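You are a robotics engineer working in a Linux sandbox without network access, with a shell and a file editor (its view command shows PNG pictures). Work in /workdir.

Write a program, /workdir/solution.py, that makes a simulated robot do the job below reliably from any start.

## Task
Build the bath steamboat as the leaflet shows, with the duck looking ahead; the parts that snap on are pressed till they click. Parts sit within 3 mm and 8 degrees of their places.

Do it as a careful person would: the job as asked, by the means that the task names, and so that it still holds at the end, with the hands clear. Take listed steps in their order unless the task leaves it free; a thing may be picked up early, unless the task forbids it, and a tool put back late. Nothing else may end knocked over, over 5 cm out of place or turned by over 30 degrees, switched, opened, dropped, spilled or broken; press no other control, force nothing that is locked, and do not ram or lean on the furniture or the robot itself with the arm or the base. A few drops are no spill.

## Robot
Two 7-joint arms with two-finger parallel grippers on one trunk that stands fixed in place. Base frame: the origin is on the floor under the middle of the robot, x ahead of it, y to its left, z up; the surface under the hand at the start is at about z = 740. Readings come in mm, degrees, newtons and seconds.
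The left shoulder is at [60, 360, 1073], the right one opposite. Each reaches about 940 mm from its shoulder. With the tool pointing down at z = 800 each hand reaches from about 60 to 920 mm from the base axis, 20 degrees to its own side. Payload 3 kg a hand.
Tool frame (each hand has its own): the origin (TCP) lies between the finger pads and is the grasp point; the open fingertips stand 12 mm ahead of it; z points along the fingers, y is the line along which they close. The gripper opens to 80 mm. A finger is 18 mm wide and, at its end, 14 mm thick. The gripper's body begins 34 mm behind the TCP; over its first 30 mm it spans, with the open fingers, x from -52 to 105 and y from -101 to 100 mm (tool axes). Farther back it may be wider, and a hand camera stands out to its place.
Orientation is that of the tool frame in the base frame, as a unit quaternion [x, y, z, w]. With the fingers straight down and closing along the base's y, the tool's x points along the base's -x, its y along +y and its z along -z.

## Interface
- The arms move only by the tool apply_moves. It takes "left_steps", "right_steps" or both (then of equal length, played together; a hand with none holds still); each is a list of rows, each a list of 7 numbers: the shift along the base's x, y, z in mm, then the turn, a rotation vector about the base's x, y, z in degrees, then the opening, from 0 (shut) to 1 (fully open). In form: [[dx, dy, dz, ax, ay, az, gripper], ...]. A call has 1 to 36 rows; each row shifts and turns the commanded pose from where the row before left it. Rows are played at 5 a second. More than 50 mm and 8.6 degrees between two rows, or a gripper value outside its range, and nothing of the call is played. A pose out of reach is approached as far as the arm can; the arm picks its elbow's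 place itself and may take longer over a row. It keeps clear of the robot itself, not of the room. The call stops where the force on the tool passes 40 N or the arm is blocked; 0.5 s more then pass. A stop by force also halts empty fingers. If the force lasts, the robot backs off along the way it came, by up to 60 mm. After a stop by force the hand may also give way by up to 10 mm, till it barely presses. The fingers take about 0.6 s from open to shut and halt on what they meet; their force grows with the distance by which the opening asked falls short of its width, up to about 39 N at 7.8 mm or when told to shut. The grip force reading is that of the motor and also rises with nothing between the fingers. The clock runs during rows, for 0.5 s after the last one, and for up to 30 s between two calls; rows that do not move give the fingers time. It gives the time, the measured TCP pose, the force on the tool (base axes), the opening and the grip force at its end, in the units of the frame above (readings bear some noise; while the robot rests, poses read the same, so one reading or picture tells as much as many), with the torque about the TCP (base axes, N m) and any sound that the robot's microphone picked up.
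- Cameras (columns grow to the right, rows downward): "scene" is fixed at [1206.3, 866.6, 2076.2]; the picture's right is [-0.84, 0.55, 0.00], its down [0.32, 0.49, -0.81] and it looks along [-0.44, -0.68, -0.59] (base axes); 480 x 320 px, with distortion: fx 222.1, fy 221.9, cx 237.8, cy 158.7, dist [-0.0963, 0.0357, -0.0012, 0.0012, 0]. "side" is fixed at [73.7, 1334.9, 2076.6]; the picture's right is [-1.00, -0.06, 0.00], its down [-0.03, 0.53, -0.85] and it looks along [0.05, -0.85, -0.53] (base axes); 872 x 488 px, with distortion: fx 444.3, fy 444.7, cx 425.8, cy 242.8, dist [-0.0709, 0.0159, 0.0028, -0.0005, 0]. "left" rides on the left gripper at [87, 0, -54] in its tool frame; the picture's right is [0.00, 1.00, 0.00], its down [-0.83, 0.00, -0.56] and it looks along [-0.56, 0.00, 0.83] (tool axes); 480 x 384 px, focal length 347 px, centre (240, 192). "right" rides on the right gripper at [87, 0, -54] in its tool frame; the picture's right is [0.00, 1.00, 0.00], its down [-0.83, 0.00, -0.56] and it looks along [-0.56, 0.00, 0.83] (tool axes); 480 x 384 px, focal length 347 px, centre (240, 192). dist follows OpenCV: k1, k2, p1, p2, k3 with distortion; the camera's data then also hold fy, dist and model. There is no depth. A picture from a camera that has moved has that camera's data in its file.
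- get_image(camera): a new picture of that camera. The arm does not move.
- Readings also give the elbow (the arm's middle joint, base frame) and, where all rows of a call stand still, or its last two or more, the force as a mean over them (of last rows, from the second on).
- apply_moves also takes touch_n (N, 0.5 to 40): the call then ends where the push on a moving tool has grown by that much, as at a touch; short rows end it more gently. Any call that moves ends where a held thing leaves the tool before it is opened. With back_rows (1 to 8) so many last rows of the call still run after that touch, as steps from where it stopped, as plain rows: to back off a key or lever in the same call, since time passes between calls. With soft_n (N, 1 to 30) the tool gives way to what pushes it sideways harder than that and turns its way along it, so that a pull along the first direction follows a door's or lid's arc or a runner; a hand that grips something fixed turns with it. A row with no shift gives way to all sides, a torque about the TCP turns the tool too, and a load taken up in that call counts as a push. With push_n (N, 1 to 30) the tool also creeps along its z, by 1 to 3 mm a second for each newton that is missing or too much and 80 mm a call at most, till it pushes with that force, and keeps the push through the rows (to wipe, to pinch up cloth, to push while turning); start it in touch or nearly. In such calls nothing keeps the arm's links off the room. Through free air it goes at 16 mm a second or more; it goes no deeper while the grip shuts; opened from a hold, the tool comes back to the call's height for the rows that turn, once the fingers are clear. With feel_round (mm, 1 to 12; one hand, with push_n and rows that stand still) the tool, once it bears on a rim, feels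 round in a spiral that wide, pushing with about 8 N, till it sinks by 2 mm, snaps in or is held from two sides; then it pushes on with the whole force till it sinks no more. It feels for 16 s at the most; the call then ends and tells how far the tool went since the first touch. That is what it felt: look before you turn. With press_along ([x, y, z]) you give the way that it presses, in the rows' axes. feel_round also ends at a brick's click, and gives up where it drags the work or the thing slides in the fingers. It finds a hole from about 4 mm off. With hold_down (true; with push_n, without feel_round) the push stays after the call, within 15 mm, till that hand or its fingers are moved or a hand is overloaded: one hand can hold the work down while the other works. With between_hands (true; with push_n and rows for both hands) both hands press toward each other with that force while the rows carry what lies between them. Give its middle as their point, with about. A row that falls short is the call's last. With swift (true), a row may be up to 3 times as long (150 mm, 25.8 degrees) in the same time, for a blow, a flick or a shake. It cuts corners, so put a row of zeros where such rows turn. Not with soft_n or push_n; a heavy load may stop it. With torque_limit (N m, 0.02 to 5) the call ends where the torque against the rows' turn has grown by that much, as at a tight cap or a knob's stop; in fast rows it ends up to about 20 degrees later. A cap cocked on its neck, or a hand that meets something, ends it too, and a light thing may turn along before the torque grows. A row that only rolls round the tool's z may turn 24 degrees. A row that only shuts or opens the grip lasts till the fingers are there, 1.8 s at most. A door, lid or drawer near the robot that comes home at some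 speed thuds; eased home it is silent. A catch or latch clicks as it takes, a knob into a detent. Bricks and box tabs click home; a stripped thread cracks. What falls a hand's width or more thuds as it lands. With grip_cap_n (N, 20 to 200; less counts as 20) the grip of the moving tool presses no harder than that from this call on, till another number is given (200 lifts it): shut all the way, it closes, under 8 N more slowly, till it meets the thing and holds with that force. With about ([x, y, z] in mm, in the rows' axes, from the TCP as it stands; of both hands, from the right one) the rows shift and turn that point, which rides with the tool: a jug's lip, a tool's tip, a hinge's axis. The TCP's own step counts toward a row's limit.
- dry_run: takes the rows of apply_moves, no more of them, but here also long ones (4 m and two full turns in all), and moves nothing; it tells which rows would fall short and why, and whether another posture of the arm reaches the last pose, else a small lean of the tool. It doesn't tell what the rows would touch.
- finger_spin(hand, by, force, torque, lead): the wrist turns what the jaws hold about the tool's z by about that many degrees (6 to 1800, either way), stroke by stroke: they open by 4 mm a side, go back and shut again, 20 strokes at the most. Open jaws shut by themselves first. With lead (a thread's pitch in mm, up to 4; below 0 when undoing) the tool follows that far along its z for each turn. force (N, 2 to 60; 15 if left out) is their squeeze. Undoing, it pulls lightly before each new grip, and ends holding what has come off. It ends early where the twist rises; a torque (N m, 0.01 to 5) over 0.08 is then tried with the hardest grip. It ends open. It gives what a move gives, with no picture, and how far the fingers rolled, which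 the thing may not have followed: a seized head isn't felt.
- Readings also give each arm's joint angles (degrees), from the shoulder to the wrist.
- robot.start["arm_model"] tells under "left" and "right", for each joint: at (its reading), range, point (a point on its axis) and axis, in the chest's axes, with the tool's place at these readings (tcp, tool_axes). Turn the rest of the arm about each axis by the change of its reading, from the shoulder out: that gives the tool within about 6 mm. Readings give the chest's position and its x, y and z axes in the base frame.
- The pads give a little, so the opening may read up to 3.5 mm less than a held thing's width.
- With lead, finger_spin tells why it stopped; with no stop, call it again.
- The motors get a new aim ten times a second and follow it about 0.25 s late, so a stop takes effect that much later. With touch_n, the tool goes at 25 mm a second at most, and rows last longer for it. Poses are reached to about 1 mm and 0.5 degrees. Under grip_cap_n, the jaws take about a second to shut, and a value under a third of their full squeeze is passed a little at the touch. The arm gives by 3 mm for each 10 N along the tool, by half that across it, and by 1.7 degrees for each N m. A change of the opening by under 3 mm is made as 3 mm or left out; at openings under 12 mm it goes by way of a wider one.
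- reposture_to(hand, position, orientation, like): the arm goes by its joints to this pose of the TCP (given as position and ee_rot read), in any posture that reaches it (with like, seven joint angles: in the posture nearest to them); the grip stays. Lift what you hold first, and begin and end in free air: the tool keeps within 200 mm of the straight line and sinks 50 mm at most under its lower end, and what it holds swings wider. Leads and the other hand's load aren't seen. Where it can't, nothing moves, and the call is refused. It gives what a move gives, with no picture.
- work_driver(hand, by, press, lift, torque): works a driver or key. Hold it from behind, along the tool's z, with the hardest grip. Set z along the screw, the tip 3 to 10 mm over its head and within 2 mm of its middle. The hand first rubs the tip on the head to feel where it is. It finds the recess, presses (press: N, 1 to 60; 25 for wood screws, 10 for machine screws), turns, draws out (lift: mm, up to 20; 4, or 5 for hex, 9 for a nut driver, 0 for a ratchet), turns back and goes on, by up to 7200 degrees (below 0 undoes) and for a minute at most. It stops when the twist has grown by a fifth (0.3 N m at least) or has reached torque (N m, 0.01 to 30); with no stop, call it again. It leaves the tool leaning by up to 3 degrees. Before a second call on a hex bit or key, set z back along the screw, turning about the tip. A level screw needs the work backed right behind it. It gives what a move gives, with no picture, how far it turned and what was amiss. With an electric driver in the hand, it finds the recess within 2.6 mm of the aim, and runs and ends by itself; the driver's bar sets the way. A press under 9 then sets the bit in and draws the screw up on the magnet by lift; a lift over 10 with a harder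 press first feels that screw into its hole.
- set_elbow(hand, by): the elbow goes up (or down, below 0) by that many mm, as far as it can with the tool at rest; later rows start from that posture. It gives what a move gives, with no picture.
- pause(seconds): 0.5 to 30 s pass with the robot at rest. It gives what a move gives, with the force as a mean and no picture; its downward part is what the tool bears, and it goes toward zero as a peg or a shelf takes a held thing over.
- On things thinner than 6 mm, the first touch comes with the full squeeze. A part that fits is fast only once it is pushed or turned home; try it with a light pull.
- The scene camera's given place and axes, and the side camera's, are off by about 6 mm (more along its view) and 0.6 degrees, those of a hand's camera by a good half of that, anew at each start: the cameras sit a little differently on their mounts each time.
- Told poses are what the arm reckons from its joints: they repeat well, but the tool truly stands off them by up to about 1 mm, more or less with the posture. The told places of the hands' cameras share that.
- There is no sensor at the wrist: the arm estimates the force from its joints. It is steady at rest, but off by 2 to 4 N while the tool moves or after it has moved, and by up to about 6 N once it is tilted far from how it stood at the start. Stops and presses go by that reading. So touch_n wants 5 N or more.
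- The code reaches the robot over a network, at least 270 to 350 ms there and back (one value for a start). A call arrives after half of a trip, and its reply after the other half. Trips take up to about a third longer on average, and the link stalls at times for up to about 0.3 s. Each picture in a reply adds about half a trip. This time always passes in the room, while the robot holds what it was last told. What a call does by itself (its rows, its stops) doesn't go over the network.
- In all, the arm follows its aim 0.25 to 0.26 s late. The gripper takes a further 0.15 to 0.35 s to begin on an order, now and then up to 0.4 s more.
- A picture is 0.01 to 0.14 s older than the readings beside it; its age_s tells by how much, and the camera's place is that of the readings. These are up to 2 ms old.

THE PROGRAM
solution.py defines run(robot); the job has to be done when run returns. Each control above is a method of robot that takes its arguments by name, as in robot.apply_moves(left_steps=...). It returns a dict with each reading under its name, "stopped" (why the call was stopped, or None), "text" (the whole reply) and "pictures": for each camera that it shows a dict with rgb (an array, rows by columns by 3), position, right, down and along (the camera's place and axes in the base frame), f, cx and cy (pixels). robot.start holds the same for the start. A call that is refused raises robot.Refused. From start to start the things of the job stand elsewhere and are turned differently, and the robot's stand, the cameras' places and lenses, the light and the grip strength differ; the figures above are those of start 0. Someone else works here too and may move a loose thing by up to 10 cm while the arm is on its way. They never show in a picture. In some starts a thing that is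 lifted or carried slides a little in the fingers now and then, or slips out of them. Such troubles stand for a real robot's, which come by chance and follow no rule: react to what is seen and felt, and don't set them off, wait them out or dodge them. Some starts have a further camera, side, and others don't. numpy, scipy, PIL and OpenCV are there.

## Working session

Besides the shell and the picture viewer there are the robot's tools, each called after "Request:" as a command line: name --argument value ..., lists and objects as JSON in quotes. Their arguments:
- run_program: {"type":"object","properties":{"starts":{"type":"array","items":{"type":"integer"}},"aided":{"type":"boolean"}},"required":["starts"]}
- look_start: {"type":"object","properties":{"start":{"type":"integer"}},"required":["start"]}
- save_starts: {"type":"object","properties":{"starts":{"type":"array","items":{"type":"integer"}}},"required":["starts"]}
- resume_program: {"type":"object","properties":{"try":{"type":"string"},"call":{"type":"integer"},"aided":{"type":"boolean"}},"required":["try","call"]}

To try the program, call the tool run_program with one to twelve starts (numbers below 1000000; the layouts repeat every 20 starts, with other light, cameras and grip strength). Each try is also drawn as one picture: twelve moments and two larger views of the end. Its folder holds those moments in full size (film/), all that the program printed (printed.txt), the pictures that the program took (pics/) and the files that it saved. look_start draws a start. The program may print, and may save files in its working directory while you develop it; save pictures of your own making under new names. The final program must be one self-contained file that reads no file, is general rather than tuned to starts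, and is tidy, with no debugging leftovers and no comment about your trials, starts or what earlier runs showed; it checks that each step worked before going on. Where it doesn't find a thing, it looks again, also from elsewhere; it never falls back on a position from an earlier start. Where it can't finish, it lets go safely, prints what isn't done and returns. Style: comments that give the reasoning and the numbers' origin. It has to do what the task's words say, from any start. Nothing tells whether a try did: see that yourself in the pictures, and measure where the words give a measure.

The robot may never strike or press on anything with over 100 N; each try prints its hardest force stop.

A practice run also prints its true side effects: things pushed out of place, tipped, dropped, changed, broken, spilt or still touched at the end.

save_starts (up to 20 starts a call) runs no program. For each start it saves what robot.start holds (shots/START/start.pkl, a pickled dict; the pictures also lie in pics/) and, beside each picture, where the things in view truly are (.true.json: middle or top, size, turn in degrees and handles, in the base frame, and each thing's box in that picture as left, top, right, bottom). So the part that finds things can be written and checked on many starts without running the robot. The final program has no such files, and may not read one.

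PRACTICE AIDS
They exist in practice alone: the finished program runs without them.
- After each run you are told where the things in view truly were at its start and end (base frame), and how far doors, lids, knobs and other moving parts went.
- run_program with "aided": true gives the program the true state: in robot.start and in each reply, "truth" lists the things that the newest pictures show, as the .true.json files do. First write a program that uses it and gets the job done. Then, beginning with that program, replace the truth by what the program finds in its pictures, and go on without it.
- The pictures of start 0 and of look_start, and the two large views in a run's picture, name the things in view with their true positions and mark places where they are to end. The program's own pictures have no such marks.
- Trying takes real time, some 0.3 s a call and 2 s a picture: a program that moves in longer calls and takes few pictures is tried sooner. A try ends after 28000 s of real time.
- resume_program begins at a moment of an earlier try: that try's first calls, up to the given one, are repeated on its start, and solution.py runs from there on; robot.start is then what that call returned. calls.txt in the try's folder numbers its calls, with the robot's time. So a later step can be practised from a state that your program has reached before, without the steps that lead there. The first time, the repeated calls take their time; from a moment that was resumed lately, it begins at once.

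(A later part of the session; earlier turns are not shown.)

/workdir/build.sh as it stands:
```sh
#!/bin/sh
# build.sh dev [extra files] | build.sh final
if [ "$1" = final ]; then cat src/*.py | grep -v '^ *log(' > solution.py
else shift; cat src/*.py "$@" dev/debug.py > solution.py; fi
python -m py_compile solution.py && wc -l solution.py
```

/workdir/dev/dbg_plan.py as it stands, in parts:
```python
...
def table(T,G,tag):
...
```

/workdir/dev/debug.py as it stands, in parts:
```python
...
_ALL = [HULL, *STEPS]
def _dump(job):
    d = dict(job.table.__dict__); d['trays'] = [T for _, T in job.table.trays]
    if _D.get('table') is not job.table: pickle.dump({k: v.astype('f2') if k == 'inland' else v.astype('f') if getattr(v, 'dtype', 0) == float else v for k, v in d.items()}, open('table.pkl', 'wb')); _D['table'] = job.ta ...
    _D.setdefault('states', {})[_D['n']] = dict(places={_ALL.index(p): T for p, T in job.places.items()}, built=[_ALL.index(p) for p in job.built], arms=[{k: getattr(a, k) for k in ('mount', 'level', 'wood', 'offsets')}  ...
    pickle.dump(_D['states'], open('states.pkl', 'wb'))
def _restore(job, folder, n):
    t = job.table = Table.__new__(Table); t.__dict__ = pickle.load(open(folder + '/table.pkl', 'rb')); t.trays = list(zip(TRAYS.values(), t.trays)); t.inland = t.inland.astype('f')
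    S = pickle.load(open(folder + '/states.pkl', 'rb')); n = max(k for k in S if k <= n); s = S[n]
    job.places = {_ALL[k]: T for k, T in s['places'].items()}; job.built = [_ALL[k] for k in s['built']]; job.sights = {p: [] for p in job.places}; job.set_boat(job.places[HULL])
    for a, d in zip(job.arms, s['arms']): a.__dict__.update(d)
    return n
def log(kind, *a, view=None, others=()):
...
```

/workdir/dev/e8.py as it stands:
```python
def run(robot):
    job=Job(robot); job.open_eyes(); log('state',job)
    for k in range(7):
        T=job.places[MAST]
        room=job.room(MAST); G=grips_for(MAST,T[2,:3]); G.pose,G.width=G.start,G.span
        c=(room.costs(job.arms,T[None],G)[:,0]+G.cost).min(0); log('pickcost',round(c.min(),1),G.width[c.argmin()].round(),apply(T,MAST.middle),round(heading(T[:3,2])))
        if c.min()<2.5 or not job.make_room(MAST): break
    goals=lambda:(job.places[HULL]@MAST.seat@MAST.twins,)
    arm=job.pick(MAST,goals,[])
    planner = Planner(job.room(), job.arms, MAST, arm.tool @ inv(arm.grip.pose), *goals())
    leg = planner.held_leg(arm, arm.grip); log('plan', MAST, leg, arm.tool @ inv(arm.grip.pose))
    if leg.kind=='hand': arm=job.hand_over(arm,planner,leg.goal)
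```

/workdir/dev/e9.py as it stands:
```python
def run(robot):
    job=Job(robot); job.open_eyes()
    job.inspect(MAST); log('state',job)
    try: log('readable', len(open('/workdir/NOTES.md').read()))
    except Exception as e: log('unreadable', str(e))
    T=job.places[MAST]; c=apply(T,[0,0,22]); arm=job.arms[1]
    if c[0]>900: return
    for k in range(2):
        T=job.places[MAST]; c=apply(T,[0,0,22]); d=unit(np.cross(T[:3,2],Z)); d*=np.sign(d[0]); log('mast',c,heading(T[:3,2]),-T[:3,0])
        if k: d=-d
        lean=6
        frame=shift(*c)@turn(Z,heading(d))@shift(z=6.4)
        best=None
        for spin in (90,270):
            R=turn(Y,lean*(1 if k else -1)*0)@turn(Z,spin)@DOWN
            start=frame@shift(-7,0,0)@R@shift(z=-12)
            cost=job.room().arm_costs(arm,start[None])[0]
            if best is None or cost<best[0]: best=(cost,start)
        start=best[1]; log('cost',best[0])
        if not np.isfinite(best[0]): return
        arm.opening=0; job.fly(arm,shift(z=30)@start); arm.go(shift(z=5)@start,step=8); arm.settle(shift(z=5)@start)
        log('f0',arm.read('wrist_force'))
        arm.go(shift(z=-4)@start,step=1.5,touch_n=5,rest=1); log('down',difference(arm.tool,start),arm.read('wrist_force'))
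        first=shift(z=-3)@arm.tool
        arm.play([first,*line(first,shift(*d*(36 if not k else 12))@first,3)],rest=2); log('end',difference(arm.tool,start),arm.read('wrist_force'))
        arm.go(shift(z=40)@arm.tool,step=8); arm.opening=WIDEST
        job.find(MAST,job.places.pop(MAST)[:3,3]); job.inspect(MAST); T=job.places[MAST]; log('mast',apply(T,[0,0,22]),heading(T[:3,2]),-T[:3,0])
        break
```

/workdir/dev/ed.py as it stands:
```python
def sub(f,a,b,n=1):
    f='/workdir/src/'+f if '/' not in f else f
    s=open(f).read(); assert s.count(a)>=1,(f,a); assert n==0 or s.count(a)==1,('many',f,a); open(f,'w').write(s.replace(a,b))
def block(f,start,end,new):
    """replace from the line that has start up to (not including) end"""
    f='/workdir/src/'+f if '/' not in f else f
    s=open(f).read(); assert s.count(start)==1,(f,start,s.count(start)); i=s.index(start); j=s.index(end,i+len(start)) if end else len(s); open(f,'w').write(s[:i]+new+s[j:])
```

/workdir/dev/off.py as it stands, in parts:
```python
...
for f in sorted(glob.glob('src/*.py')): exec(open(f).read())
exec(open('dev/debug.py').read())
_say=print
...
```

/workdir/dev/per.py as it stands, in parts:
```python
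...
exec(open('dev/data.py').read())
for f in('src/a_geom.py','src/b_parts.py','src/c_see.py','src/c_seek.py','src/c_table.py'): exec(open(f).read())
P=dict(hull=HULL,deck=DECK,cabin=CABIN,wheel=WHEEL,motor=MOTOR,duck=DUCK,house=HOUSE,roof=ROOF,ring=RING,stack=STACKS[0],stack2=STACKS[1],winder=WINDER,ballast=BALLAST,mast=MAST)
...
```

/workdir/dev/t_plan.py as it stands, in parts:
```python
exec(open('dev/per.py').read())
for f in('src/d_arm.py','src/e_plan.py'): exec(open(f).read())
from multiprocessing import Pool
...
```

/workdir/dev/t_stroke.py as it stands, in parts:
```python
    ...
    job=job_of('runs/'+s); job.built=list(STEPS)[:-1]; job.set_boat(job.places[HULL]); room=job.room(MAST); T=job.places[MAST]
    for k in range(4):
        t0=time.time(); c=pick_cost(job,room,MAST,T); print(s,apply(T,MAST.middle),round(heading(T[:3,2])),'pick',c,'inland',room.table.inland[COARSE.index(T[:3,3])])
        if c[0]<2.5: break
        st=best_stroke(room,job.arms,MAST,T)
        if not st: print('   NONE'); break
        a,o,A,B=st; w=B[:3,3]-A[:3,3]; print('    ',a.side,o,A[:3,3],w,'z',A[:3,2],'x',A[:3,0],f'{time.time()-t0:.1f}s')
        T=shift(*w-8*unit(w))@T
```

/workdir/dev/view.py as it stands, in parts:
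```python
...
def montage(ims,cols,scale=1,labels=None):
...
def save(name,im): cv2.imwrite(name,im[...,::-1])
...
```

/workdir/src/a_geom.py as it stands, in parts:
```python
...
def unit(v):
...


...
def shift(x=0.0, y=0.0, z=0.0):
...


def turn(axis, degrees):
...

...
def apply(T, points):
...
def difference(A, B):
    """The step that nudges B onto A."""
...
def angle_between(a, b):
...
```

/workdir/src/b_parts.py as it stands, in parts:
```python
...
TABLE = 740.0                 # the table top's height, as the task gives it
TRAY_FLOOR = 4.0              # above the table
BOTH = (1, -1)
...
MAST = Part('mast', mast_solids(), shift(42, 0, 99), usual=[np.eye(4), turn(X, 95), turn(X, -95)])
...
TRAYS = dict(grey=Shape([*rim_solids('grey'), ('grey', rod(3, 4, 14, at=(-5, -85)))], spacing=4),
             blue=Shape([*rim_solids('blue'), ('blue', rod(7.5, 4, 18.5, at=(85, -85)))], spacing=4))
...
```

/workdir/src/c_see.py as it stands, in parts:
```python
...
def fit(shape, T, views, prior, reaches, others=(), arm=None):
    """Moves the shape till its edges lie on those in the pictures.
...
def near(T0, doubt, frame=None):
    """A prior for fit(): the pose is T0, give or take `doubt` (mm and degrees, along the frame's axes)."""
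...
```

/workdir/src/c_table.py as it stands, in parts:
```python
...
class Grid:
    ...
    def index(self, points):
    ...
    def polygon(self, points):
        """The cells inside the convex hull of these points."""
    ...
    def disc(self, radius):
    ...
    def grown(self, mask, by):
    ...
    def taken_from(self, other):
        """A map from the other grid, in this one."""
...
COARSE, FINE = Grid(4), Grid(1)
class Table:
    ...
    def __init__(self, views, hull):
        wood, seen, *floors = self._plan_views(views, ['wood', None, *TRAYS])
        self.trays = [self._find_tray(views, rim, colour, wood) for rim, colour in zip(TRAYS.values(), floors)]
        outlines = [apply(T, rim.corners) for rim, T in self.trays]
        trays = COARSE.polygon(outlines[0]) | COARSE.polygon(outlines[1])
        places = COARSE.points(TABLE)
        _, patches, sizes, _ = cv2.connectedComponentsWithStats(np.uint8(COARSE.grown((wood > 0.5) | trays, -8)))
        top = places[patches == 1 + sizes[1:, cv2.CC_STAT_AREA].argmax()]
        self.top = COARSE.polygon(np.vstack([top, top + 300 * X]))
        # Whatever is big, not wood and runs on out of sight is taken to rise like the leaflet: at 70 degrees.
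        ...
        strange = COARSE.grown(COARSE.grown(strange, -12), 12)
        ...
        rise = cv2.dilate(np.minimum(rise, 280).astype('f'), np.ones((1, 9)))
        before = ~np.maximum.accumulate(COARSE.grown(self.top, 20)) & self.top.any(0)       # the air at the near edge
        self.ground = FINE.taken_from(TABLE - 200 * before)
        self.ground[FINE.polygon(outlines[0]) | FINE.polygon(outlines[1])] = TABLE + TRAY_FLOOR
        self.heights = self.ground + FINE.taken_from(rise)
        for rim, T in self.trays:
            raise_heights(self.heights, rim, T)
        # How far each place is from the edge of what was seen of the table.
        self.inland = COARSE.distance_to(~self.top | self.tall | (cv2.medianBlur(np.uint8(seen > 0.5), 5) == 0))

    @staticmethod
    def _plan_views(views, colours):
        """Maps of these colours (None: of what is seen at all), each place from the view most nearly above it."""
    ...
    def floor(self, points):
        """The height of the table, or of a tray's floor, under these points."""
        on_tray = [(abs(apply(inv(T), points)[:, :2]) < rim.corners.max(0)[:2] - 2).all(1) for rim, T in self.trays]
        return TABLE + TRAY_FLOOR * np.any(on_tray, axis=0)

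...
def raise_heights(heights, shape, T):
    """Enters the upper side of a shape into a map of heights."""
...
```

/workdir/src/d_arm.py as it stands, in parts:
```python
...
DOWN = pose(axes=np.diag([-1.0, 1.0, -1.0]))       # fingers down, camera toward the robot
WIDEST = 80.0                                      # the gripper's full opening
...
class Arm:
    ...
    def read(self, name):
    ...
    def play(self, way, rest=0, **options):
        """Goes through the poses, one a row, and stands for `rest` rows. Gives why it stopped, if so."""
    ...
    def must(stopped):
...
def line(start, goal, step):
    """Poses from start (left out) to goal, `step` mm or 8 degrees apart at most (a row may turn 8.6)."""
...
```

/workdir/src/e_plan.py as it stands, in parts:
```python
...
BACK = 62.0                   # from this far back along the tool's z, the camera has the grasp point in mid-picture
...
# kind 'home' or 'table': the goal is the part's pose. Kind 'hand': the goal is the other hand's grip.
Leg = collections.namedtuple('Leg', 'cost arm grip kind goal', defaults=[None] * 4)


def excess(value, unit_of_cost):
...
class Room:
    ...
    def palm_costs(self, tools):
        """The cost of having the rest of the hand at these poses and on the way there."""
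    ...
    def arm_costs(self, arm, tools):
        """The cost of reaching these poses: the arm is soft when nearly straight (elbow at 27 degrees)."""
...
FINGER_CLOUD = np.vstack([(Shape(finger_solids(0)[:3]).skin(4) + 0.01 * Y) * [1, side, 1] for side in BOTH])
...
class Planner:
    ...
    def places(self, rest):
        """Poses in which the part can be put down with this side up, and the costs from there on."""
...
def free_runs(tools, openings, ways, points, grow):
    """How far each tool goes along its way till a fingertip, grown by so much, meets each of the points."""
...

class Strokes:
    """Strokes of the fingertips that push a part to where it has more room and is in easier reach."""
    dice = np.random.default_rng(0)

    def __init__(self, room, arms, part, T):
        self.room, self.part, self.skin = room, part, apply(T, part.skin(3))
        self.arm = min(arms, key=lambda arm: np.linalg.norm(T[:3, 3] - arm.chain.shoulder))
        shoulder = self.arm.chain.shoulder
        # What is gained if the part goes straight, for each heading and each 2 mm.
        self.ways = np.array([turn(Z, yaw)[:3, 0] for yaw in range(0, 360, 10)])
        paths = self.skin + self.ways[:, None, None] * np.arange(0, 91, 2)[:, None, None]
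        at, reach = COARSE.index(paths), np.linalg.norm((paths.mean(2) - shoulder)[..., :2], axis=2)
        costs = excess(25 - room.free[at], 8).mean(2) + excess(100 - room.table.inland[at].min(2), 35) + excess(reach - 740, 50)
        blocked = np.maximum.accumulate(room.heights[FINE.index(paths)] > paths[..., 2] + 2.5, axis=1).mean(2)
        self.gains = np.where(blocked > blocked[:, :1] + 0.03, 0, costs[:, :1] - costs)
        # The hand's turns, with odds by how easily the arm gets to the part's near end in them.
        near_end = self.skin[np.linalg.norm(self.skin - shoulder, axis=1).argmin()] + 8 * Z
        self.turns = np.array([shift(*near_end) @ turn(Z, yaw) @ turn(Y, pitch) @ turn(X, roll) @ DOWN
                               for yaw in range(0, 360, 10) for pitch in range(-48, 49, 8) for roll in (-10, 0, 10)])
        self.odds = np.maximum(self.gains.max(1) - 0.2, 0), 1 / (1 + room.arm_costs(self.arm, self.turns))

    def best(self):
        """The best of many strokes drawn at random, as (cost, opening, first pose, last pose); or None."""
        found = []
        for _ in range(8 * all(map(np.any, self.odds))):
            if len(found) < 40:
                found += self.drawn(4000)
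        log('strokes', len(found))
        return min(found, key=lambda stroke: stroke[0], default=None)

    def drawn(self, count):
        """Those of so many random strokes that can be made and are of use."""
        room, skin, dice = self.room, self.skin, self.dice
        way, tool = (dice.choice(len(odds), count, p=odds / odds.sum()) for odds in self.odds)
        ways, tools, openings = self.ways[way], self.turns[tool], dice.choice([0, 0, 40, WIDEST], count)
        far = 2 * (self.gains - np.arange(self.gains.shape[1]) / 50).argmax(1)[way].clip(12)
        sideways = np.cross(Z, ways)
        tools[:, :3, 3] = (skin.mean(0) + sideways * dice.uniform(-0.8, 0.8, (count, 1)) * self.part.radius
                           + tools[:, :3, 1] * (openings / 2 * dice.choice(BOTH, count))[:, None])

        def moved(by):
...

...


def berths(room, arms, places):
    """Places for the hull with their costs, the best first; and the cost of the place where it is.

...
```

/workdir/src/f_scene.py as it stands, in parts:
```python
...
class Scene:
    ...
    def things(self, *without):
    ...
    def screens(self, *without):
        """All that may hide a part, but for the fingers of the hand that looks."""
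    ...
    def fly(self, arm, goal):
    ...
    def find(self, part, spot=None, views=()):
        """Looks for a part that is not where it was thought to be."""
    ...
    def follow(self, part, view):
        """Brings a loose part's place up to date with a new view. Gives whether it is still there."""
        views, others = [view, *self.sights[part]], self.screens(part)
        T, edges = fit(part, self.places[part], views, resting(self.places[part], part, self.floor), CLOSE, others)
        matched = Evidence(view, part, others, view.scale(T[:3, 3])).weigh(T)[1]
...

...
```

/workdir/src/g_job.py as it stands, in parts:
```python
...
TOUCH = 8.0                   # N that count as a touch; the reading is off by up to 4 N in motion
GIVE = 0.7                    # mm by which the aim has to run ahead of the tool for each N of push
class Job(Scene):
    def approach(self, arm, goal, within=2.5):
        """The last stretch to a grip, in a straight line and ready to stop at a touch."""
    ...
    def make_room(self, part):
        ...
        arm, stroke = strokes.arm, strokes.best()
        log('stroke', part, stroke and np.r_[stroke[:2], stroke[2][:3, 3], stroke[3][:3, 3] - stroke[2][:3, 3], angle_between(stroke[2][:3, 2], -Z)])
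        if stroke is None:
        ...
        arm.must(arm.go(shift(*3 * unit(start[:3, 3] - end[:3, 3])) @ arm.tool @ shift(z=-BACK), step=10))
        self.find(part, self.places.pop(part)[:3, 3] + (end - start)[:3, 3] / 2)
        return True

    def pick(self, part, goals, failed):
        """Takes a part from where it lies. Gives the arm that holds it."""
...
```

```bash
cd /workdir && python - <<'E'
exec(open('dev/ed.py').read())
block('e_plan.py','class Strokes:','def berths(','''class Strokes:
    """Strokes of the fingertips that take a part to where it has more room and is in easier reach.

    They push it from behind or, since that needs less reach, drag it along by pressing on its top."""
    dice = np.random.default_rng(0)

    def __init__(self, room, arms, part, T):
        self.room, self.skin = room, apply(T, part.skin(3))
        self.middle = self.skin.mean(0)
        self.arm = min(arms, key=lambda arm: np.linalg.norm(self.middle - arm.chain.shoulder))
        self.tops = np.zeros(FINE.size, 'f')
        raise_heights(self.tops, part, T)
        self.ridges = self.skin[self.skin[:, 2] > cv2.dilate(self.tops, FINE.disc(3))[FINE.index(self.skin)] - 0.7]
        # The hand's turns, with odds by how easily the arm gets to the part's near end in them.
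        near_end = self.skin[np.linalg.norm(self.skin - self.arm.chain.shoulder, axis=1).argmin()] + 8 * Z
        self.turns = np.array([shift(*near_end) @ turn(Z, yaw) @ turn(Y, pitch) @ turn(X, roll) @ DOWN
                               for yaw in range(0, 360, 10) for pitch in range(-48, 49, 8) for roll in (-10, 0, 10)])
        self.odds = 1 / (1 + room.arm_costs(self.arm, self.turns))

    def best(self):
        """The best of many strokes that are drawn at random, or None."""
        found = []
        for _ in range(6 * self.odds.any()):
            if len(found) < 200:
                found += self.drawn(4000, drags=False) + self.drawn(1000, drags=True)
        log('strokes', len(found), sum(stroke.drags for stroke in found))
        return min(found, key=lambda stroke: stroke.cost, default=None)

    def drawn(self, count, drags):
        """Those of so many random strokes that can be made and are of use."""
        room, skin, dice = self.room, self.skin, self.dice
        tools, openings = dice.choice(self.turns, count, p=self.odds / self.odds.sum()), dice.choice([0, 0, 40, WIDEST], count)
        ways, far = unit(dice.normal(size=(count, 3)) * (X + Y)), dice.uniform(15, 45 if drags else 90, count)
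        # The middle of one fingertip's lowest edge is put on the part.
        touch = dice.choice(self.ridges, count) if drags else dice.choice(skin, count) + dice.normal(size=(count, 3)) * (5, 5, 0)
        tips = np.c_[-8.8 * np.sign(tools[:, 2, 0].round(3)), dice.choice(BOTH, count) * (openings / 2 + 7), np.full(count, 12)]
        tools[:, :3, 3] = touch - np.einsum('kij,kj->ki', tools[:, :3, :3], tips)

        def moved(by):
            result = tools.copy()
            result[:, :3, 3] += np.clip(by, -200, 200)[:, None] * ways
            return result

        def headroom(*runs):
            return np.min([room.headroom(moved(run), FINGER_CLOUD, room.maps[:1], openings)[0] for run in runs], axis=0)
        if drags:
            first = np.zeros(count)
            good = (headroom(*np.linspace(0, far, 4)) > 1) & (room.headroom(tools, FINGER_CLOUD, [self.tops], openings)[0] > -1)
        else:
            # A push begins just behind the part, and keeps as low as it can all the way.
            tools[:, 2, 3] -= headroom(0 * far) + 5
            tools = moved(free_runs(tools, openings, ways, skin, 2 if np.ptp(skin[:, 2]) < 25 else 12).min(1) - 2)
            tools[:, 2, 3] -= headroom(*np.linspace(0, far + 10, 7)) - 0.7
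            runs = free_runs(tools, openings, ways, skin, -1.5)
            first, sideways = runs.min(1), np.cross(Z, ways)
            good = (first > 2) & (first < 20)
            # A push on both sides of the part's middle acts in line with it.
            aside = np.ma.array(sideways @ (skin - self.middle).T, mask=~(runs < first[:, None] + 1.5))
            touch = skin[runs.argmin(1)]
            touch += sideways * (np.ma.clip(0 * first, aside.min(1), aside.max(1)).filled(0) - (sideways * (touch - self.middle)).sum(1))[:, None]
        gains = np.zeros(count)
        gains[good] = np.min([self.gains(touch[good] + off * np.cross(Z, ways[good]), ways[good] * far[good, None], drags)
                              for off in (-2.5, 2.5)], axis=0)
        good = gains > 0.2
        ends = tools[good], moved(first + far)[good]
        costs = ((excess(angle_between(tools[:, :3, 2], -Z), 70) + first / 20 + far / 100 - gains * (0.4 if drags else 1))[good]
                 + np.max([room.palm_costs(end) + room.arm_costs(self.arm, end) / 4 for end in ends], axis=0))
        return [Stroke(*stroke, drags) for stroke in zip(costs, openings[good], *ends) if np.isfinite(stroke[0])]

    def gains(self, touches, shifts, drags):
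        """What is gained if these points of the part are taken along by so much.

        The part slides and turns as if its friction acted 18 mm from its middle (points are complex numbers
        here). It slips off a pushing finger once it has turned by 45 degrees."""
        skin, lever, step = (np.atleast_2d(points) @ [1, 1j, 0] for points in (self.skin - self.middle, touches - self.middle, shifts / 12))
        middle, angle, blocked = np.full(len(step), self.middle @ [1, 1j, 0]), np.zeros(len(step)), []
        for k in range(13):
            points = middle[:, None] + np.exp(1j * angle)[:, None] * skin
            points = np.dstack([points.real, points.imag])
            blocked.append((self.room.heights[FINE.index(points)] > self.skin[:, 2] + 2.5).mean(1))
            if k == 0:
                before = self.trouble(points)
            arm, step = lever * np.exp(1j * angle), step * (drags | (abs(angle) < np.pi / 4))
            turned = (step * arm.conj()).imag / (18 ** 2 + abs(arm) ** 2)
            middle, angle = middle + step - 1j * turned * arm, angle + turned
        return np.where(np.max(blocked, axis=0) > blocked[0] + 0.04, 0, before - self.trouble(points))

    def trouble(self, points):
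        at, reach = COARSE.index(points), np.linalg.norm(points.mean(1) - self.arm.chain.shoulder[:2], axis=1)
        return (excess(25 - self.room.free[at], 8).mean(1) + excess(100 - self.room.table.inland[at].min(1), 35)
                + excess(reach - 740, 50))


''')
sub('e_plan.py',"defaults=[None] * 4)\n","defaults=[None] * 4)\nStroke = collections.namedtuple('Stroke', 'cost opening start end drags')\n")
block('g_job.py',"        log('stroke', part,","        self.find(part, self.places.pop(part)","""        log('stroke', part, stroke and np.r_[stroke[:2], stroke[2][:3, 3], stroke[3][:3, 3] - stroke[2][:3, 3], angle_between(stroke[2][:3, 2], -Z), stroke.drags])
        if stroke is None:
            return False
        _, arm.opening, start, end, drags = stroke
        self.fly(arm, start @ shift(z=-BACK))
        self.approach(arm, start, within=10)
        pressed = shift(z=-5 * GIVE * drags) @ arm.tool
        arm.play([pressed, *line(pressed, shift(*(end - start)[:3, 3]) @ pressed, 4)], touch_n=2 * TOUCH)
        log('stroke end', difference(arm.tool, end), arm.read('wrist_force'), arm.read('joint angles'))
        clear = shift(*3 * unit(start - end)[:3, 3] + 6 * Z) @ arm.tool
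        arm.must(arm.play([clear, *line(clear, clear @ shift(z=-BACK), 15)]))
""")
sub('g_job.py',"3 * unit(start - end)[:3, 3] + 6 * Z","3 * unit((start - end)[:3, 3]) + 6 * Z")
sub('dev/t_stroke.py',"st=best_stroke(room,job.arms,MAST,T)","S=Strokes(room,job.arms,MAST,T); st=S.best()")
sub('dev/t_stroke.py',"a,o,A,B=st;","c,o,A,B,dr=st;")
sub('dev/t_stroke.py',"a.side,o,A","round(c,1),dr,o,A")
sub('dev/t_stroke.py',"range(4)","range(2)")
# trays: tolerant floor, and re-fitting
block('c_table.py',"        before = ~np.maximum","        # How far each place","""        before = ~np.maximum.accumulate(COARSE.grown(self.top, 20)) & self.top.any(0)       # the air at the near edge
        self.bare, self.rise = FINE.taken_from(TABLE - 200 * before), FINE.taken_from(rise)
        self._map_trays()
""")
sub('c_table.py',"    @staticmethod\n    def _plan_views","""    def _map_trays(self):
        self.ground = self.bare.copy()
        for rim, T in self.trays:
            self.ground[FINE.polygon(apply(T, rim.corners))] = TABLE + TRAY_FLOOR
        self.heights = self.ground + self.rise
        for rim, T in self.trays:
            raise_heights(self.heights, rim, T)

    def follow_trays(self, view, others):
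        \"\"\"The trays are light, so a touch may have shifted one by a few mm.\"\"\"
        for k, (rim, T) in enumerate(self.trays):
            found, edges = fit(rim, T, [view], near(T, [1, 1, 0.05, 0.02, 0.02, 0.5]), (6, 4, 2.5, 1.5), others)
            log('tray', k, difference(found, T), edges * 100)
            if edges[0] > 0.4:
                self.trays[k] = rim, found
        self._map_trays()

    @staticmethod
    def _plan_views""")
sub('c_table.py',"[:2] - 2).all(1)","[:2] - 6).all(1)")
sub('f_scene.py',"""        views, others = [view, *self.sights[part]], self.screens(part)
""","""        self.table.follow_trays(view, self.things())
        views, others = [view, *self.sights[part]], self.screens(part)
""")
sub('dev/debug.py',"t.inland = t.inland.astype('f')\n","t.inland = t.inland.astype('f')\n    if 'bare' not in t.__dict__: t.bare = np.minimum(t.ground, TABLE); t.rise = np.where(t.heights - t.ground > 20, t.heights - t.ground, 0)\n    t._map_trays()\n")
sub('dev/debug.py',"for k, v in d.items()}, open('table.pkl'","for k, v in d.items() if k not in ('heights', 'ground')}, open('table.pkl'")
sub('dev/debug.py',"dict(places=","dict(trays=d['trays'], places=")
sub('dev/debug.py',"    job.places = {_ALL[k]","    if 'trays' in s: t.trays = list(zip(TRAYS.values(), s['trays'])); t._map_trays()\n    job.places = {_ALL[k]")
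E
python dev/t_stroke.py 015_start1 015_start5 015_start7 015_start11 015_start17 016_start12| sed 's/np.float64//g'
```

```text
015_start1 [ 853.9 -391.   751.3] -81 pick ((inf), (12.8)) inland 97.5
    strokes 259 97
     -1.4 False 0.0 [ 881.5 -398.8  755.5] [-58.3 -81.    0. ] z [ 0.4 -0.1 -0.9] x [ 0.9 -0.2  0.4] 4.4s
015_start1 [ 800.2 -465.6  751.3] -81 pick ((0.3), (12.8)) inland 160.0
015_start5 [ 923.2 -481.7  744.9] -124 pick ((inf), (12.8)) inland 64.0
    strokes 84 63
     -0.7 False 80.0 [ 901.1 -540.4  763. ] [-63.7  21.6   0. ] z [ 0.4 -0.5 -0.8] x [ 0.6 -0.5  0.6] 12.0s
015_start5 [ 867.  -462.7  744.9] -124 pick ((3.8), (12.8)) inland 55.125
    strokes 300 158
     -0.4 False 0.0 [ 901.3 -466.6  757.7] [-33.2  25.2   0. ] z [ 0.4  0.1 -0.9] x [ 0.9 -0.2  0.4] 6.0s
015_start7 [ 918.4 -185.3  745. ] -62 pick ((inf), (12.8)) inland 68.0
    strokes 91 91
     -0.6 True 80.0 [ 922.8 -224.9  769.6] [-35.5 -21.1   0. ] z [ 0.6 -0.2 -0.8] x [ 0.8 -0.   0.6] 13.4s
015_start7 [ 889.8 -202.3  745. ] -62 pick ((inf), (12.8)) inland 89.5
    strokes 237 140
     0.1 True 0.0 [ 900.7 -210.2  762.6] [-16.1  -7.4   0. ] z [ 0.5  0.1 -0.8] x [ 0.8 -0.1  0.5] 10.3s
015_start11 [ 869.8 -370.4  745. ] 121 pick ((5.0), (6.0)) inland 132.625
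    strokes 510 134
     -1.8 False 80.0 [ 790.  -372.4  766.4] [30.7  2.2  0. ] z [ 0.1 -0.1 -1. ] x [-0.5  0.9 -0.1] 3.3s
015_start11 [ 892.5 -368.8  745. ] 121 pick ((3.4), (6.0)) inland 113.5625
    strokes 200 109
     0.2 True 0.0 [ 897.1 -383.7  767.2] [-18.5   4.4   0. ] z [ 0.4  0.1 -0.9] x [-0.9 -0.2 -0.4] 9.7s
015_start17 [ 860.9 -405.6  751.5] -104 pick ((4.6), (6.0)) inland 88.75
    strokes 215 60
     -0.1 False 80.0 [ 783.2 -432.   765.3] [ 25.8 -12.2   0. ] z [ 0.  0. -1.] x [ 0.2 -1.   0. ] 11.5s
015_start17 [ 879.5 -414.4  751.5] -104 pick ((6.0), (17.9)) inland 90.3125
    strokes 207 94
     0.1 True 80.0 [ 881.5 -457.4  767. ] [-15.5   0.6   0. ] z [ 0.4 -0.1 -0.9] x [ 0.9 -0.2  0.4] 8.2s
016_start12 [ 910.7 -310.1  745.8] 86 pick ((7.7), (23.1)) inland 91.875
    strokes 237 135
     -0.5 False 40.0 [ 912.  -280.5  760.8] [-44.2   1.3   0. ] z [ 0.4 -0.1 -0.9] x [-0.9 -0.2 -0.4] 4.3s
016_start12 [ 874.5 -309.1  745.8] 86 pick ((3.3), (6.0)) inland 127.875
    strokes 3 1
     0.6 True 0.0 [ 860.  -352.3  766. ] [ -4.5 -41.1   0. ] z [ 0.1 -0.1 -1. ] x [ 0.6 -0.8  0.1] 11.6s<string>:386: RuntimeWarning: invalid value encountered in multiply
```

```bash
cd /workdir && python - <<'E'
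exec(open('dev/ed.py').read())
sub('e_plan.py',"np.ma.clip(0 * first,","np.ma.clip(np.zeros(count),")
sub('dev/e8.py',"    arm=job.pick(MAST,goals,[])","    return\n    arm=job.pick(MAST,goals,[])")
E
./build.sh dev dev/e8.py
```

```text
2068 solution.py
```

Request:
run_program --starts '[7,27,5,18]' --aided true

```text
start 7: the program ran to its end; ended at 359 s after 103 calls; force stops 0; side effects: none; picture: runs/017_start7/film.png
truly, at the start (base frame, mm): boat hull middle [704.0, 136.0, 760.0], turned 29.0 degrees; ballast bar middle [551.0, 402.0, 748.0], turned 20.0 degrees; clockwork motor middle [708.0, 380.0, 767.0], turned -93.0 degrees; paddle wheel middle [782.0, 466.0, 770.0], turned -93.0 degrees; flag mast middle [918.0, -186.0, 745.0], turned 27.0 degrees; life ring middle [609.0, -124.0, 749.0], turned -161.0 degrees; wing winder middle [750.0, 286.0, 750.0], turned 1.0 degrees; boat deck middle [636.0, 400.0, 759.0], turned -93.0 degrees; boat cabin middle [783.0, 356.0, 764.0], turned -178.0 degrees; smokestack middle [786.0, -182.0, 753.0], turned 42.0 degrees; smokestack middle [829.0, -201.0, 753.0], turned 167.0 degrees; wheelhouse middle [702.0, -127.0, 758.0], turned -52.0 degrees; wheelhouse roof middle [596.0, -199.0, 756.0], turned -176.0 degrees; duck captain middle [709.0, -274.0, 756.0], turned 96.0 degrees; boat tray middle [715.0, -185.0, 749.0], turned -90.0 degrees; boat fittings tray middle [714.0, 400.0, 746.0], turned -93.0 degrees
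truly, at the end (base frame, mm): boat hull middle [704.0, 136.0, 760.0], turned 29.0 degrees; ballast bar middle [551.0, 402.0, 748.0], turned 20.0 degrees; clockwork motor middle [708.0, 380.0, 767.0], turned -93.0 degrees; paddle wheel middle [782.0, 466.0, 770.0], turned -93.0 degrees; flag mast middle [867.0, -256.0, 745.0], turned 25.0 degrees; life ring middle [609.0, -124.0, 749.0], turned -161.0 degrees; wing winder middle [750.0, 286.0, 750.0], turned 1.0 degrees; boat deck middle [636.0, 400.0, 759.0], turned -93.0 degrees; boat cabin middle [783.0, 356.0, 764.0], turned -178.0 degrees; smokestack middle [786.0, -182.0, 753.0], turned 42.0 degrees; smokestack middle [829.0, -201.0, 753.0], turned 167.0 degrees; wheelhouse middle [702.0, -127.0, 758.0], turned -52.0 degrees; wheelhouse roof middle [596.0, -199.0, 756.0], turned -176.0 degrees; duck captain middle [709.0, -274.0, 756.0], turned 96.0 degrees; boat tray middle [715.0, -185.0, 749.0], turned -90.0 degrees; yellow t-shirt middle [1083.0, -381.0, 772.0], its own corners (two of the hem, then the upper outer ends) [[1006.0, -386.0, 742.0], [1076.0, -378.0, 741.0], [1135.0, -475.0, 741.0], [1029.0, -311.0, 741.0]], the middle of its top edge [1174.0, -407.0, 742.0], 20% lying open

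start 27: the program ran to its end; ended at 122 s after 44 calls; force stops 0; side effects: none; picture: runs/017_start27/film.png
truly, at the start (base frame, mm): boat hull middle [704.0, 136.0, 760.0], turned 29.0 degrees; ballast bar middle [551.0, 402.0, 748.0], turned 20.0 degrees; clockwork motor middle [708.0, 380.0, 767.0], turned -93.0 degrees; paddle wheel middle [782.0, 466.0, 770.0], turned -93.0 degrees; flag mast middle [918.0, -186.0, 745.0], turned 27.0 degrees; life ring middle [609.0, -124.0, 749.0], turned -161.0 degrees; wing winder middle [750.0, 286.0, 750.0], turned 1.0 degrees; boat deck middle [636.0, 400.0, 759.0], turned -93.0 degrees; boat cabin middle [783.0, 356.0, 764.0], turned -178.0 degrees; smokestack middle [786.0, -183.0, 753.0], turned 42.0 degrees; smokestack middle [829.0, -201.0, 753.0], turned 167.0 degrees; wheelhouse middle [702.0, -127.0, 758.0], turned -52.0 degrees; wheelhouse roof middle [596.0, -199.0, 756.0], turned -176.0 degrees; duck captain middle [709.0, -274.0, 756.0], turned 96.0 degrees; boat fittings tray middle [714.0, 400.0, 746.0], turned -93.0 degrees; boat tray middle [715.0, -185.0, 749.0], turned -90.0 degrees
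truly, at the end (base frame, mm): boat hull middle [704.0, 136.0, 760.0], turned 29.0 degrees; ballast bar middle [551.0, 402.0, 748.0], turned 20.0 degrees; clockwork motor middle [708.0, 380.0, 767.0], turned -93.0 degrees; paddle wheel middle [782.0, 466.0, 770.0], turned -93.0 degrees; life ring middle [609.0, -124.0, 749.0], turned -161.0 degrees; wing winder middle [750.0, 286.0, 750.0], turned 1.0 degrees; boat deck middle [636.0, 400.0, 759.0], turned -93.0 degrees; boat cabin middle [783.0, 356.0, 764.0], turned -178.0 degrees; smokestack middle [786.0, -183.0, 753.0], turned 42.0 degrees; smokestack middle [829.0, -201.0, 753.0], turned 167.0 degrees; wheelhouse middle [702.0, -127.0, 758.0], turned -52.0 degrees; wheelhouse roof middle [596.0, -199.0, 756.0], turned -176.0 degrees; duck captain middle [709.0, -274.0, 756.0], turned 96.0 degrees; boat fittings tray middle [714.0, 400.0, 746.0], turned -93.0 degrees
^
                                       like=joints.tolist()))
                                       ^^^^^^^^^^^^^^^^^^^^^
  File "solution.py", line 2011, in call
    reply = getattr(s.r, name)(**kw); _D['n'] += 1; _D['time'] = reply.get('time', _D['time'])
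           ~~~~~~~~~~~~^^
Refused: it found no way there; nothing moved

start 5: the program ran to its end; ended at 317 s after 92 calls; force stops 0; side effects: none; picture: runs/017_start5/film.png
truly, at the start (base frame, mm): boat hull middle [703.0, -91.0, 760.0], turned -72.0 degrees; ballast bar middle [704.0, 267.0, 752.0], turned -90.0 degrees; clockwork motor middle [703.0, 182.0, 767.0], turned -90.0 degrees; paddle wheel middle [774.0, 271.0, 770.0], turned -90.0 degrees; life ring middle [604.0, -362.0, 749.0], turned 131.0 degrees; wing winder middle [703.0, 117.0, 758.0], turned -90.0 degrees; boat deck middle [630.0, 200.0, 759.0], turned -90.0 degrees; boat cabin middle [894.0, 199.0, 760.0], turned -103.0 degrees; smokestack middle [859.0, -294.0, 749.0], turned -93.0 degrees; smokestack middle [866.0, -356.0, 749.0], turned -116.0 degrees; wheelhouse middle [710.0, -314.0, 758.0], turned -94.0 degrees; wheelhouse roof middle [662.0, -401.0, 756.0], turned -50.0 degrees; duck captain middle [711.0, -474.0, 756.0], turned 28.0 degrees; boat fittings tray middle [708.0, 202.0, 746.0], turned -90.0 degrees; boat tray middle [706.0, -384.0, 749.0], turned -94.0 degrees
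truly, at the end (base frame, mm): boat hull middle [703.0, -91.0, 760.0], turned -72.0 degrees; ballast bar middle [704.0, 267.0, 752.0], turned -90.0 degrees; clockwork motor middle [703.0, 182.0, 767.0], turned -90.0 degrees; paddle wheel middle [774.0, 271.0, 770.0], turned -90.0 degrees; flag mast middle [841.0, -508.0, 745.0], turned -59.0 degrees; life ring middle [591.0, -353.0, 749.0], turned 128.0 degrees; wing winder middle [703.0, 117.0, 758.0], turned -90.0 degrees; boat deck middle [630.0, 200.0, 759.0], turned -90.0 degrees; boat cabin middle [894.0, 199.0, 760.0], turned -103.0 degrees; smokestack middle [859.0, -294.0, 749.0], turned -93.0 degrees; smokestack middle [866.0, -356.0, 749.0], turned -116.0 degrees; wheelhouse middle [700.0, -311.0, 758.0], turned -97.0 degrees; wheelhouse roof middle [647.0, -396.0, 756.0], turned -53.0 degrees; duck captain middle [692.0, -471.0, 756.0], turned 25.0 degrees; boat tray middle [691.0, -381.0, 749.0], turned -97.0 degrees; yellow t-shirt middle [1082.0, -581.0, 772.0], its own corners (two of the hem, then the upper outer ends) [[1006.0, -586.0, 742.0], [1076.0, -578.0, 741.0], [1135.0, -675.0, 741.0], [1029.0, -511.0, 741.0]], the middle of its top edge [1174.0, -607.0, 742.0], 20% lying open

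start 18: the program ran to its end; ended at 319 s after 98 calls; force stops 0; side effects: none; picture: runs/017_start18/film.png
truly, at the start (base frame, mm): boat hull middle [687.0, 17.0, 760.0], turned -60.0 degrees; ballast bar middle [710.0, 370.0, 752.0], turned -90.0 degrees; clockwork motor middle [710.0, 285.0, 767.0], turned -90.0 degrees; paddle wheel middle [780.0, 374.0, 770.0], turned -90.0 degrees; flag mast middle [865.0, -341.0, 745.0], turned -150.0 degrees; life ring middle [666.0, -213.0, 749.0], turned 175.0 degrees; wing winder middle [604.0, 211.0, 750.0], turned 162.0 degrees; boat deck middle [637.0, 302.0, 759.0], turned -90.0 degrees; boat cabin middle [790.0, 250.0, 764.0], turned -90.0 degrees; smokestack middle [827.0, -231.0, 753.0], turned -180.0 degrees; smokestack middle [786.0, -296.0, 753.0], turned 105.0 degrees; wheelhouse middle [727.0, -236.0, 758.0], turned -84.0 degrees; wheelhouse roof middle [698.0, -424.0, 754.0], turned -176.0 degrees; duck captain middle [603.0, -307.0, 756.0], turned -146.0 degrees; boat tray middle [715.0, -277.0, 749.0], turned -93.0 degrees; boat fittings tray middle [715.0, 305.0, 746.0], turned -90.0 degrees
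truly, at the end (base frame, mm): boat hull middle [687.0, 17.0, 760.0], turned -60.0 degrees; ballast bar middle [710.0, 370.0, 752.0], turned -90.0 degrees; clockwork motor middle [710.0, 285.0, 767.0], turned -90.0 degrees; paddle wheel middle [780.0, 374.0, 770.0], turned -90.0 degrees; flag mast middle [706.0, -526.0, 745.0], turned 116.0 degrees; life ring middle [657.0, -207.0, 749.0], turned 172.0 degrees; wing winder middle [604.0, 211.0, 750.0], turned 162.0 degrees; boat deck middle [637.0, 302.0, 759.0], turned -90.0 degrees; boat cabin middle [790.0, 250.0, 764.0], turned -90.0 degrees; smokestack middle [817.0, -234.0, 753.0], turned 177.0 degrees; smokestack middle [774.0, -296.0, 753.0], turned 102.0 degrees; wheelhouse middle [717.0, -233.0, 758.0], turned -87.0 degrees; wheelhouse roof middle [694.0, -423.0, 754.0], turned -162.0 degrees; duck captain middle [591.0, -298.0, 756.0], turned -148.0 degrees; boat tray middle [703.0, -274.0, 749.0], turned -96.0 degrees; yellow t-shirt middle [1082.0, -481.0, 772.0], its own corners (two of the hem, then the upper outer ends) [[1006.0, -486.0, 742.0], [1076.0, -478.0, 741.0], [1135.0, -575.0, 741.0], [1029.0, -411.0, 741.0]], the middle of its top edge [1174.0, -507.0, 742.0], 20% lying open
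```

```bash
cd /workdir && for s in 7 27 5 18; do echo == $s; grep -v -e follow -e state -e '^ *File' -e '^  [ ^~a-z]*$' -e strokes -e 'tray 0' -e approach runs/017_start$s/log.txt | sed -e 's/  */ /g' -e 's/\[ /[/g' -e 's/real [0-9]*s//' | cut -c1-130 | grep -v '^ [a-z]' | awk '!/tray/ || ++n%2==0' ; done
```

```text
== 7
 27 72s pickcost inf 13.0 [919.5 -186.5 744.8] -65
 30 95s stroke mast [-0.8 80. 905.9 -221.5 767.1 -35.4 -21. 0. 40. 1. ]
 34 126s stroke end [0. 1.7 -2.7 0.1 0.1 0.2] [-2.7 -0.8 2.7] [11. 65.6 -5.4 69.6 -56.6 16.7 -98.8]
 37 135s pickcost inf 13.0 [908.7 -196.4 744.8] -67
 39 140s tray 1 [-0.9 0.5 -0. 0. -0. -0.4] [31.1]
 39 140s stroke mast [-0.2 80. 897.7 -225.8 774. -27.6 -20.1 0. 41. 1. ]
 45 172s stroke end [0.2 0.7 -4.1 -0. 0. -0.1] [-1.5 -2.2 2.8] [12.8 64.9 -6.9 69.6 -57. 20.6 -104.6]
 48 182s pickcost inf 13.0 [909. -209.3 744.9] -59
 50 187s stroke mast [-0.2 80. 897.5 -244.2 770. -26.4 -23.9 0. 41. 1. ]
 55 218s stroke end [0.5 1. -1.3 0. -0.5 -0.1] [-0.2 -1.1 6.4] [14.2 65.7 -9.1 68. -52.9 26.7 -99.5]
 58 227s pickcost 5.9 18.0 [884.9 -230.3 744.9] -58
 60 233s tray 1 [-0.6 2. -0. 0. 0. 0. ] [38.4]
 60 233s stroke mast [0.2 80. 904.5 -274.4 770.4 -16.8 -6.9 0. 25.9 1. ]
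 66 257s stroke end [0.2 -0.1 -1.1 0.6 -0.2 -0.2] [0.8 -2.1 4.6] [13.7 68.6 -11.6 63.8 1.4 24. 3. ]
 69 263s pickcost 6.4 6.0 [869.5 -236.7 745. ] -59
 71 268s stroke mast [0.2 80. 839.6 -166.3 773.2 14.1 6.8 0. 25.9 1. ]
 78 291s stroke end [-0.3 0.1 -3.9 0.1 0.1 -0.2] [-1.4 -2.7 1.2] [4.4 67.5 12.6 63.8 13.2 31.5 -34.8]
 81 296s pickcost 6.5 16.0 [869.3 -236.8 744.9] -59
 83 301s tray 1 [0.3 0.2 -0. 0. 0. -0.1] [41.1]
 83 301s stroke mast [0.1 80. 882.5 -294.3 762.1 -5.1 -14.3 0. 24. 1. ]
 90 325s stroke end [0.1 0.2 -1.6 0.3 -0.4 0.1] [-0.8 -0.3 5.5] [11.9 67.1 -11.1 67.7 6.8 22.5 13.8]
 93 330s pickcost 5.5 6.0 [865.5 -248.6 744.9] -59
 95 335s stroke mast [-0.1 0. 859.7 -208.6 765.7 17. -11.8 0. 24. 1. ]
100 353s stroke end [-0.2 -0.3 -4.6 -0. -0.2 0.2] [-0.6 -3. 2.7] [12.1 68.3 -3.4 64.3 6.5 23.3 -4.1]
103 358s END real 405.811311006546 cpu 108.683075364
== 27
 43 121s Traceback (most recent call last):
Refused: it found no way there; nothing moved

 43 121s END real 124.0524423122406 cpu 17.843512676
== 5
 28 75s pickcost inf 13.0 [922.5 -481.1 745.5] -123
 31 97s stroke mast [-0.5 80. 896.7 -554.6 755.8 -76.4 29.5 0. 32. 0. ]
 38 132s stroke end [0.6 -0.7 0.3 0.2 -0.1 -0.1] [2.1 -0.8 0.5] [-9.3 59.8 -5.4 81.2 -44. 14.7 -110.3]
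 41 141s pickcost 3.4 13.0 [877.5 -452.8 745.4] -144
 43 146s tray 1 [0.4 1.3 -0. 0. -0. -0.3] [28.6]
 43 146s stroke mast [-0.8 0. 866.6 -442. 755.5 -7.9 -56.7 0. 24. 0. ]
 48 166s stroke end [1.1 0.3 1.6 -0.4 -0.3 0.1] [0.8 2.1 2.9] [-0.9 66.2 -11.4 70.4 9.7 20.6 8. ]
 51 172s pickcost 5.2 18.0 [869.9 -493.2 745.4] -116
 53 177s stroke mast [-0.4 80. 859.9 -557. 763.9 -81.7 -51.4 0. 18.8 0. ]
 57 197s stroke end [-1.1 -1. -0.5 0.1 0. -0.2] [0.3 2. -0.7] [-1.1 59.7 -20.6 81. 5.9 29.4 16.8]
 60 202s pickcost 4.4 18.0 [862.6 -490.2 745.3] -119
 62 207s tray 1 [0.1 0.4 -0. -0. -0. -0.1] [25.4]
 62 207s stroke mast [0.1 0. 875.1 -470.1 766.3 -17.2 6.4 0. 18.8 1. ]
 66 228s stroke end [0.9 -0.8 -3.7 -0.1 -0.1 -0. ] [2.5 -0.5 -0.2] [-14.6 65.6 9.3 66.9 0.9 31.3 -61.3]
 69 234s pickcost 5.4 18.0 [856.2 -496. 745.4] -105
 71 239s stroke mast [0.1 80. 840.1 -553. 763.9 -80.5 -52.3 0. 18.8 0. ]
 78 268s stroke end [0.1 -0.2 0.1 -0. 0.2 -0.3] [1.5 2. -1.3] [3.1 59.8 -25.3 81.3 6.2 36.3 37.4]
 81 273s pickcost 4.6 18.0 [855.8 -494.5 745.3] -111
 83 278s tray 1 [0.1 0.3 -0. 0. -0. -0.2] [25.]
 83 278s stroke mast [-0.1 80. 847.2 -548.7 754.1 -80.2 -48.3 0. 8. 0. ]
 89 307s stroke end [1.1 0.8 0.3 -0.2 -0.2 0.1] [-0.5 0.6 -1.7] [-28.1 58.5 12.7 79.1 -22.5 37.1 -144.9]
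 92 316s pickcost 2.0 7.0 [839.5 -507.2 746.7] -149
 92 316s END real 342.90227913856506 cpu 84.85180143
== 18
 29 77s pickcost 5.9 7.0 [864.5 -341.7 745.1] 113
 32 100s stroke mast [-2.3 0. 830.8 -308.3 766.4 18.3 -27.2 0. 8. 0. ]
 37 115s stroke end [-0.5 0. 0.9 0.2 -0. 0. ] [2.1 0.1 2.3] [6.6 64.8 -7.5 63.8 9.3 43.9 -2.3]
 40 120s pickcost 5.1 6.0 [870.3 -345.4 746.2] 105
 42 126s tray 1 [1. 1.2 -0. 0. -0. -0.2] [36.2]
 42 126s stroke mast [-0.3 0. 858.5 -334.1 762.4 15.8 -21.4 0. 24. 1. ]
 47 151s stroke end [0.4 0.9 -1. 0.2 -0.1 0. ] [0.6 2.2 6.5] [-14.3 68. 19.8 68.3 -35. 24.4 -161. ]
 52 166s pickcost 3.7 18.0 [885.8 -362.1 745.9] 105
 54 171s stroke mast [0.1 80. 843.1 -406.1 769.6 -11.2 -12. 0. 24. 1. ]
 58 193s stroke end [0.2 0.4 -2.8 -0. -0.2 0.1] [1.5 -1.3 4.2] [20.6 65.3 -30.2 75.3 8.7 33.6 62.2]
 61 198s pickcost 3.6 6.0 [880. -367. 749.9] 107
 63 204s tray 1 [1. 0.4 0. -0. -0. -0.2] [23.1]
 63 204s stroke mast [0.2 80. 864. -445.9 765.9 -16.3 -4.5 0. 16. 1. ]
 67 224s stroke end [0. 0. -3.7 -0.2 -0.2 0. ] [2.4 -1.7 1.6] [6.4 64.6 -17. 70.2 13.1 32.7 20.7]
 70 229s pickcost 6.8 9.0 [877.2 -367.2 744.8] 95
 72 234s stroke mast [0.8 80. 862.4 -368.3 764. 13.7 -64.3 0. 25.9 0. ]
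 76 256s stroke end [-0.7 -0.3 0.4 0.4 0.3 -0.1] [0.5 -0.1 3.6] [8.3 68.1 -18.1 66.7 3.9 25.5 13.4]
 79 261s pickcost 5.4 6.0 [907. -412. 745.9] 97
 81 266s tray 1 [1.6 0.4 -0. 0. -0. 0. ] [31.3]
 81 266s stroke mast [-0.8 80. 901.1 -385.8 763.7 -42.1 14.5 0. 33.4 0. ]
 86 281s stroke end [-0.1 -0.4 -0.2 -0.4 -0.3 -0.2] [2.9 -1.7 2.4] [-15.3 64. 18.3 75.5 22.9 20. -53.4]
 89 287s pickcost 3.6 6.0 [884.5 -411.7 745.1] 83
 91 292s stroke mast [-0. 0. 896.7 -405.4 757.7 -70.9 -47.1 0. 25.9 0. ]
 95 312s stroke end [1.4 2.3 0.5 0.1 0. -0.2] [4.9 0.1 4.3] [11.3 60.9 -19.8 84.7 17. 13.9 37.1]
 97 319s heard thud
 98 319s END real 352.499587059021 cpu 80.784986558
```

```bash
cd /workdir && tail -9 runs/017_start18/calls.txt | cut -c1-220; ls runs/017_start18/pics | tail -5; ls runs/017_start18/film; grep -n -A12 Traceback runs/017_start27/log.txt | grep File | cut -c1-80; grep File runs/017_start27/log.txt | cut -c1-80;  tail -22 runs/017_start27/calls.txt | cut -c1-150
```

```text
90 291.5 s apply_moves
91 291.9 s get_image
92 302.2 s apply_moves
93 305.0 s apply_moves
94 307.0 s apply_moves
95 312.5 s apply_moves
96 314.5 s apply_moves
97 318.7 s apply_moves
98 319.0 s get_image
114_right.png
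117_right.json
117_right.png
125_right.json
125_right.png
00_0s.png
01_24s.png
02_42s.png
03_62s.png
04_77s.png
05_112s.png
06_142s.png
07_171s.png
08_198s.png
09_247s.png
10_275s.png
11_319s.png
2-  File "solution.py", line 2066, in run
5-  File "solution.py", line 1988, in run
8-  File "solution.py", line 1672, in open_eyes
11-  File "solution.py", line 1704, in find_lost
  File "solution.py", line 2066, in run
  File "solution.py", line 1988, in run
  File "solution.py", line 1672, in open_eyes
  File "solution.py", line 1704, in find_lost
  File "solution.py", line 1696, in find
  File "solution.py", line 1692, in outlooks
  File "solution.py", line 1642, in survey
  File "solution.py", line 1596, in fly
  File "solution.py", line 1614, in travel
  File "solution.py", line 1049, in reposture
  File "solution.py", line 2011, in call
22 60.0 s apply_moves
23 60.3 s get_image
24 64.7 s apply_moves
25 65.0 s get_image
26 69.7 s apply_moves
27 70.0 s get_image
28 86.1 s apply_moves
29 86.4 s get_image
30 89.7 s apply_moves
31 90.0 s get_image
32 93.3 s apply_moves
33 93.6 s get_image
34 98.3 s apply_moves
35 103.1 s apply_moves
36 103.4 s get_image
37 106.8 s apply_moves
38 107.1 s get_image
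39 110.4 s apply_moves
40 110.7 s get_image
41 115.9 s apply_moves
42 120.1 s apply_moves
43 121.4 s apply_moves
```

```bash
cd /workdir && ls runs/017_start27/pics | grep png | tr '\n' ' '; python - <<'E'
import sys,glob,cv2
sys.path.insert(0,'dev'); from view import montage,save
a=sorted(glob.glob('runs/017_start18/pics/*right.png'))[-2:]
b=sorted(glob.glob('runs/017_start27/pics/*right.png'))
b=[b[k] for k in (2,3,-3,-2)]
save('tmp/v.png',montage([cv2.imread(f)[...,::-1] for f in a+b],3,1,[f[5:] for f in a+b]))
E
```

```text
000_left.png 000_right.png 000_scene.png 000_side.png 004_left.png 006_left.png 009_left.png 013_right.png 015_right.png 018_right.png 021_right.png 023_right.png 026_right.png 030_left.png 033_left.png 036_left.png 039_left.png 041_left.png 044_left.png 048_right.png 051_right.png 053_right.png 
```

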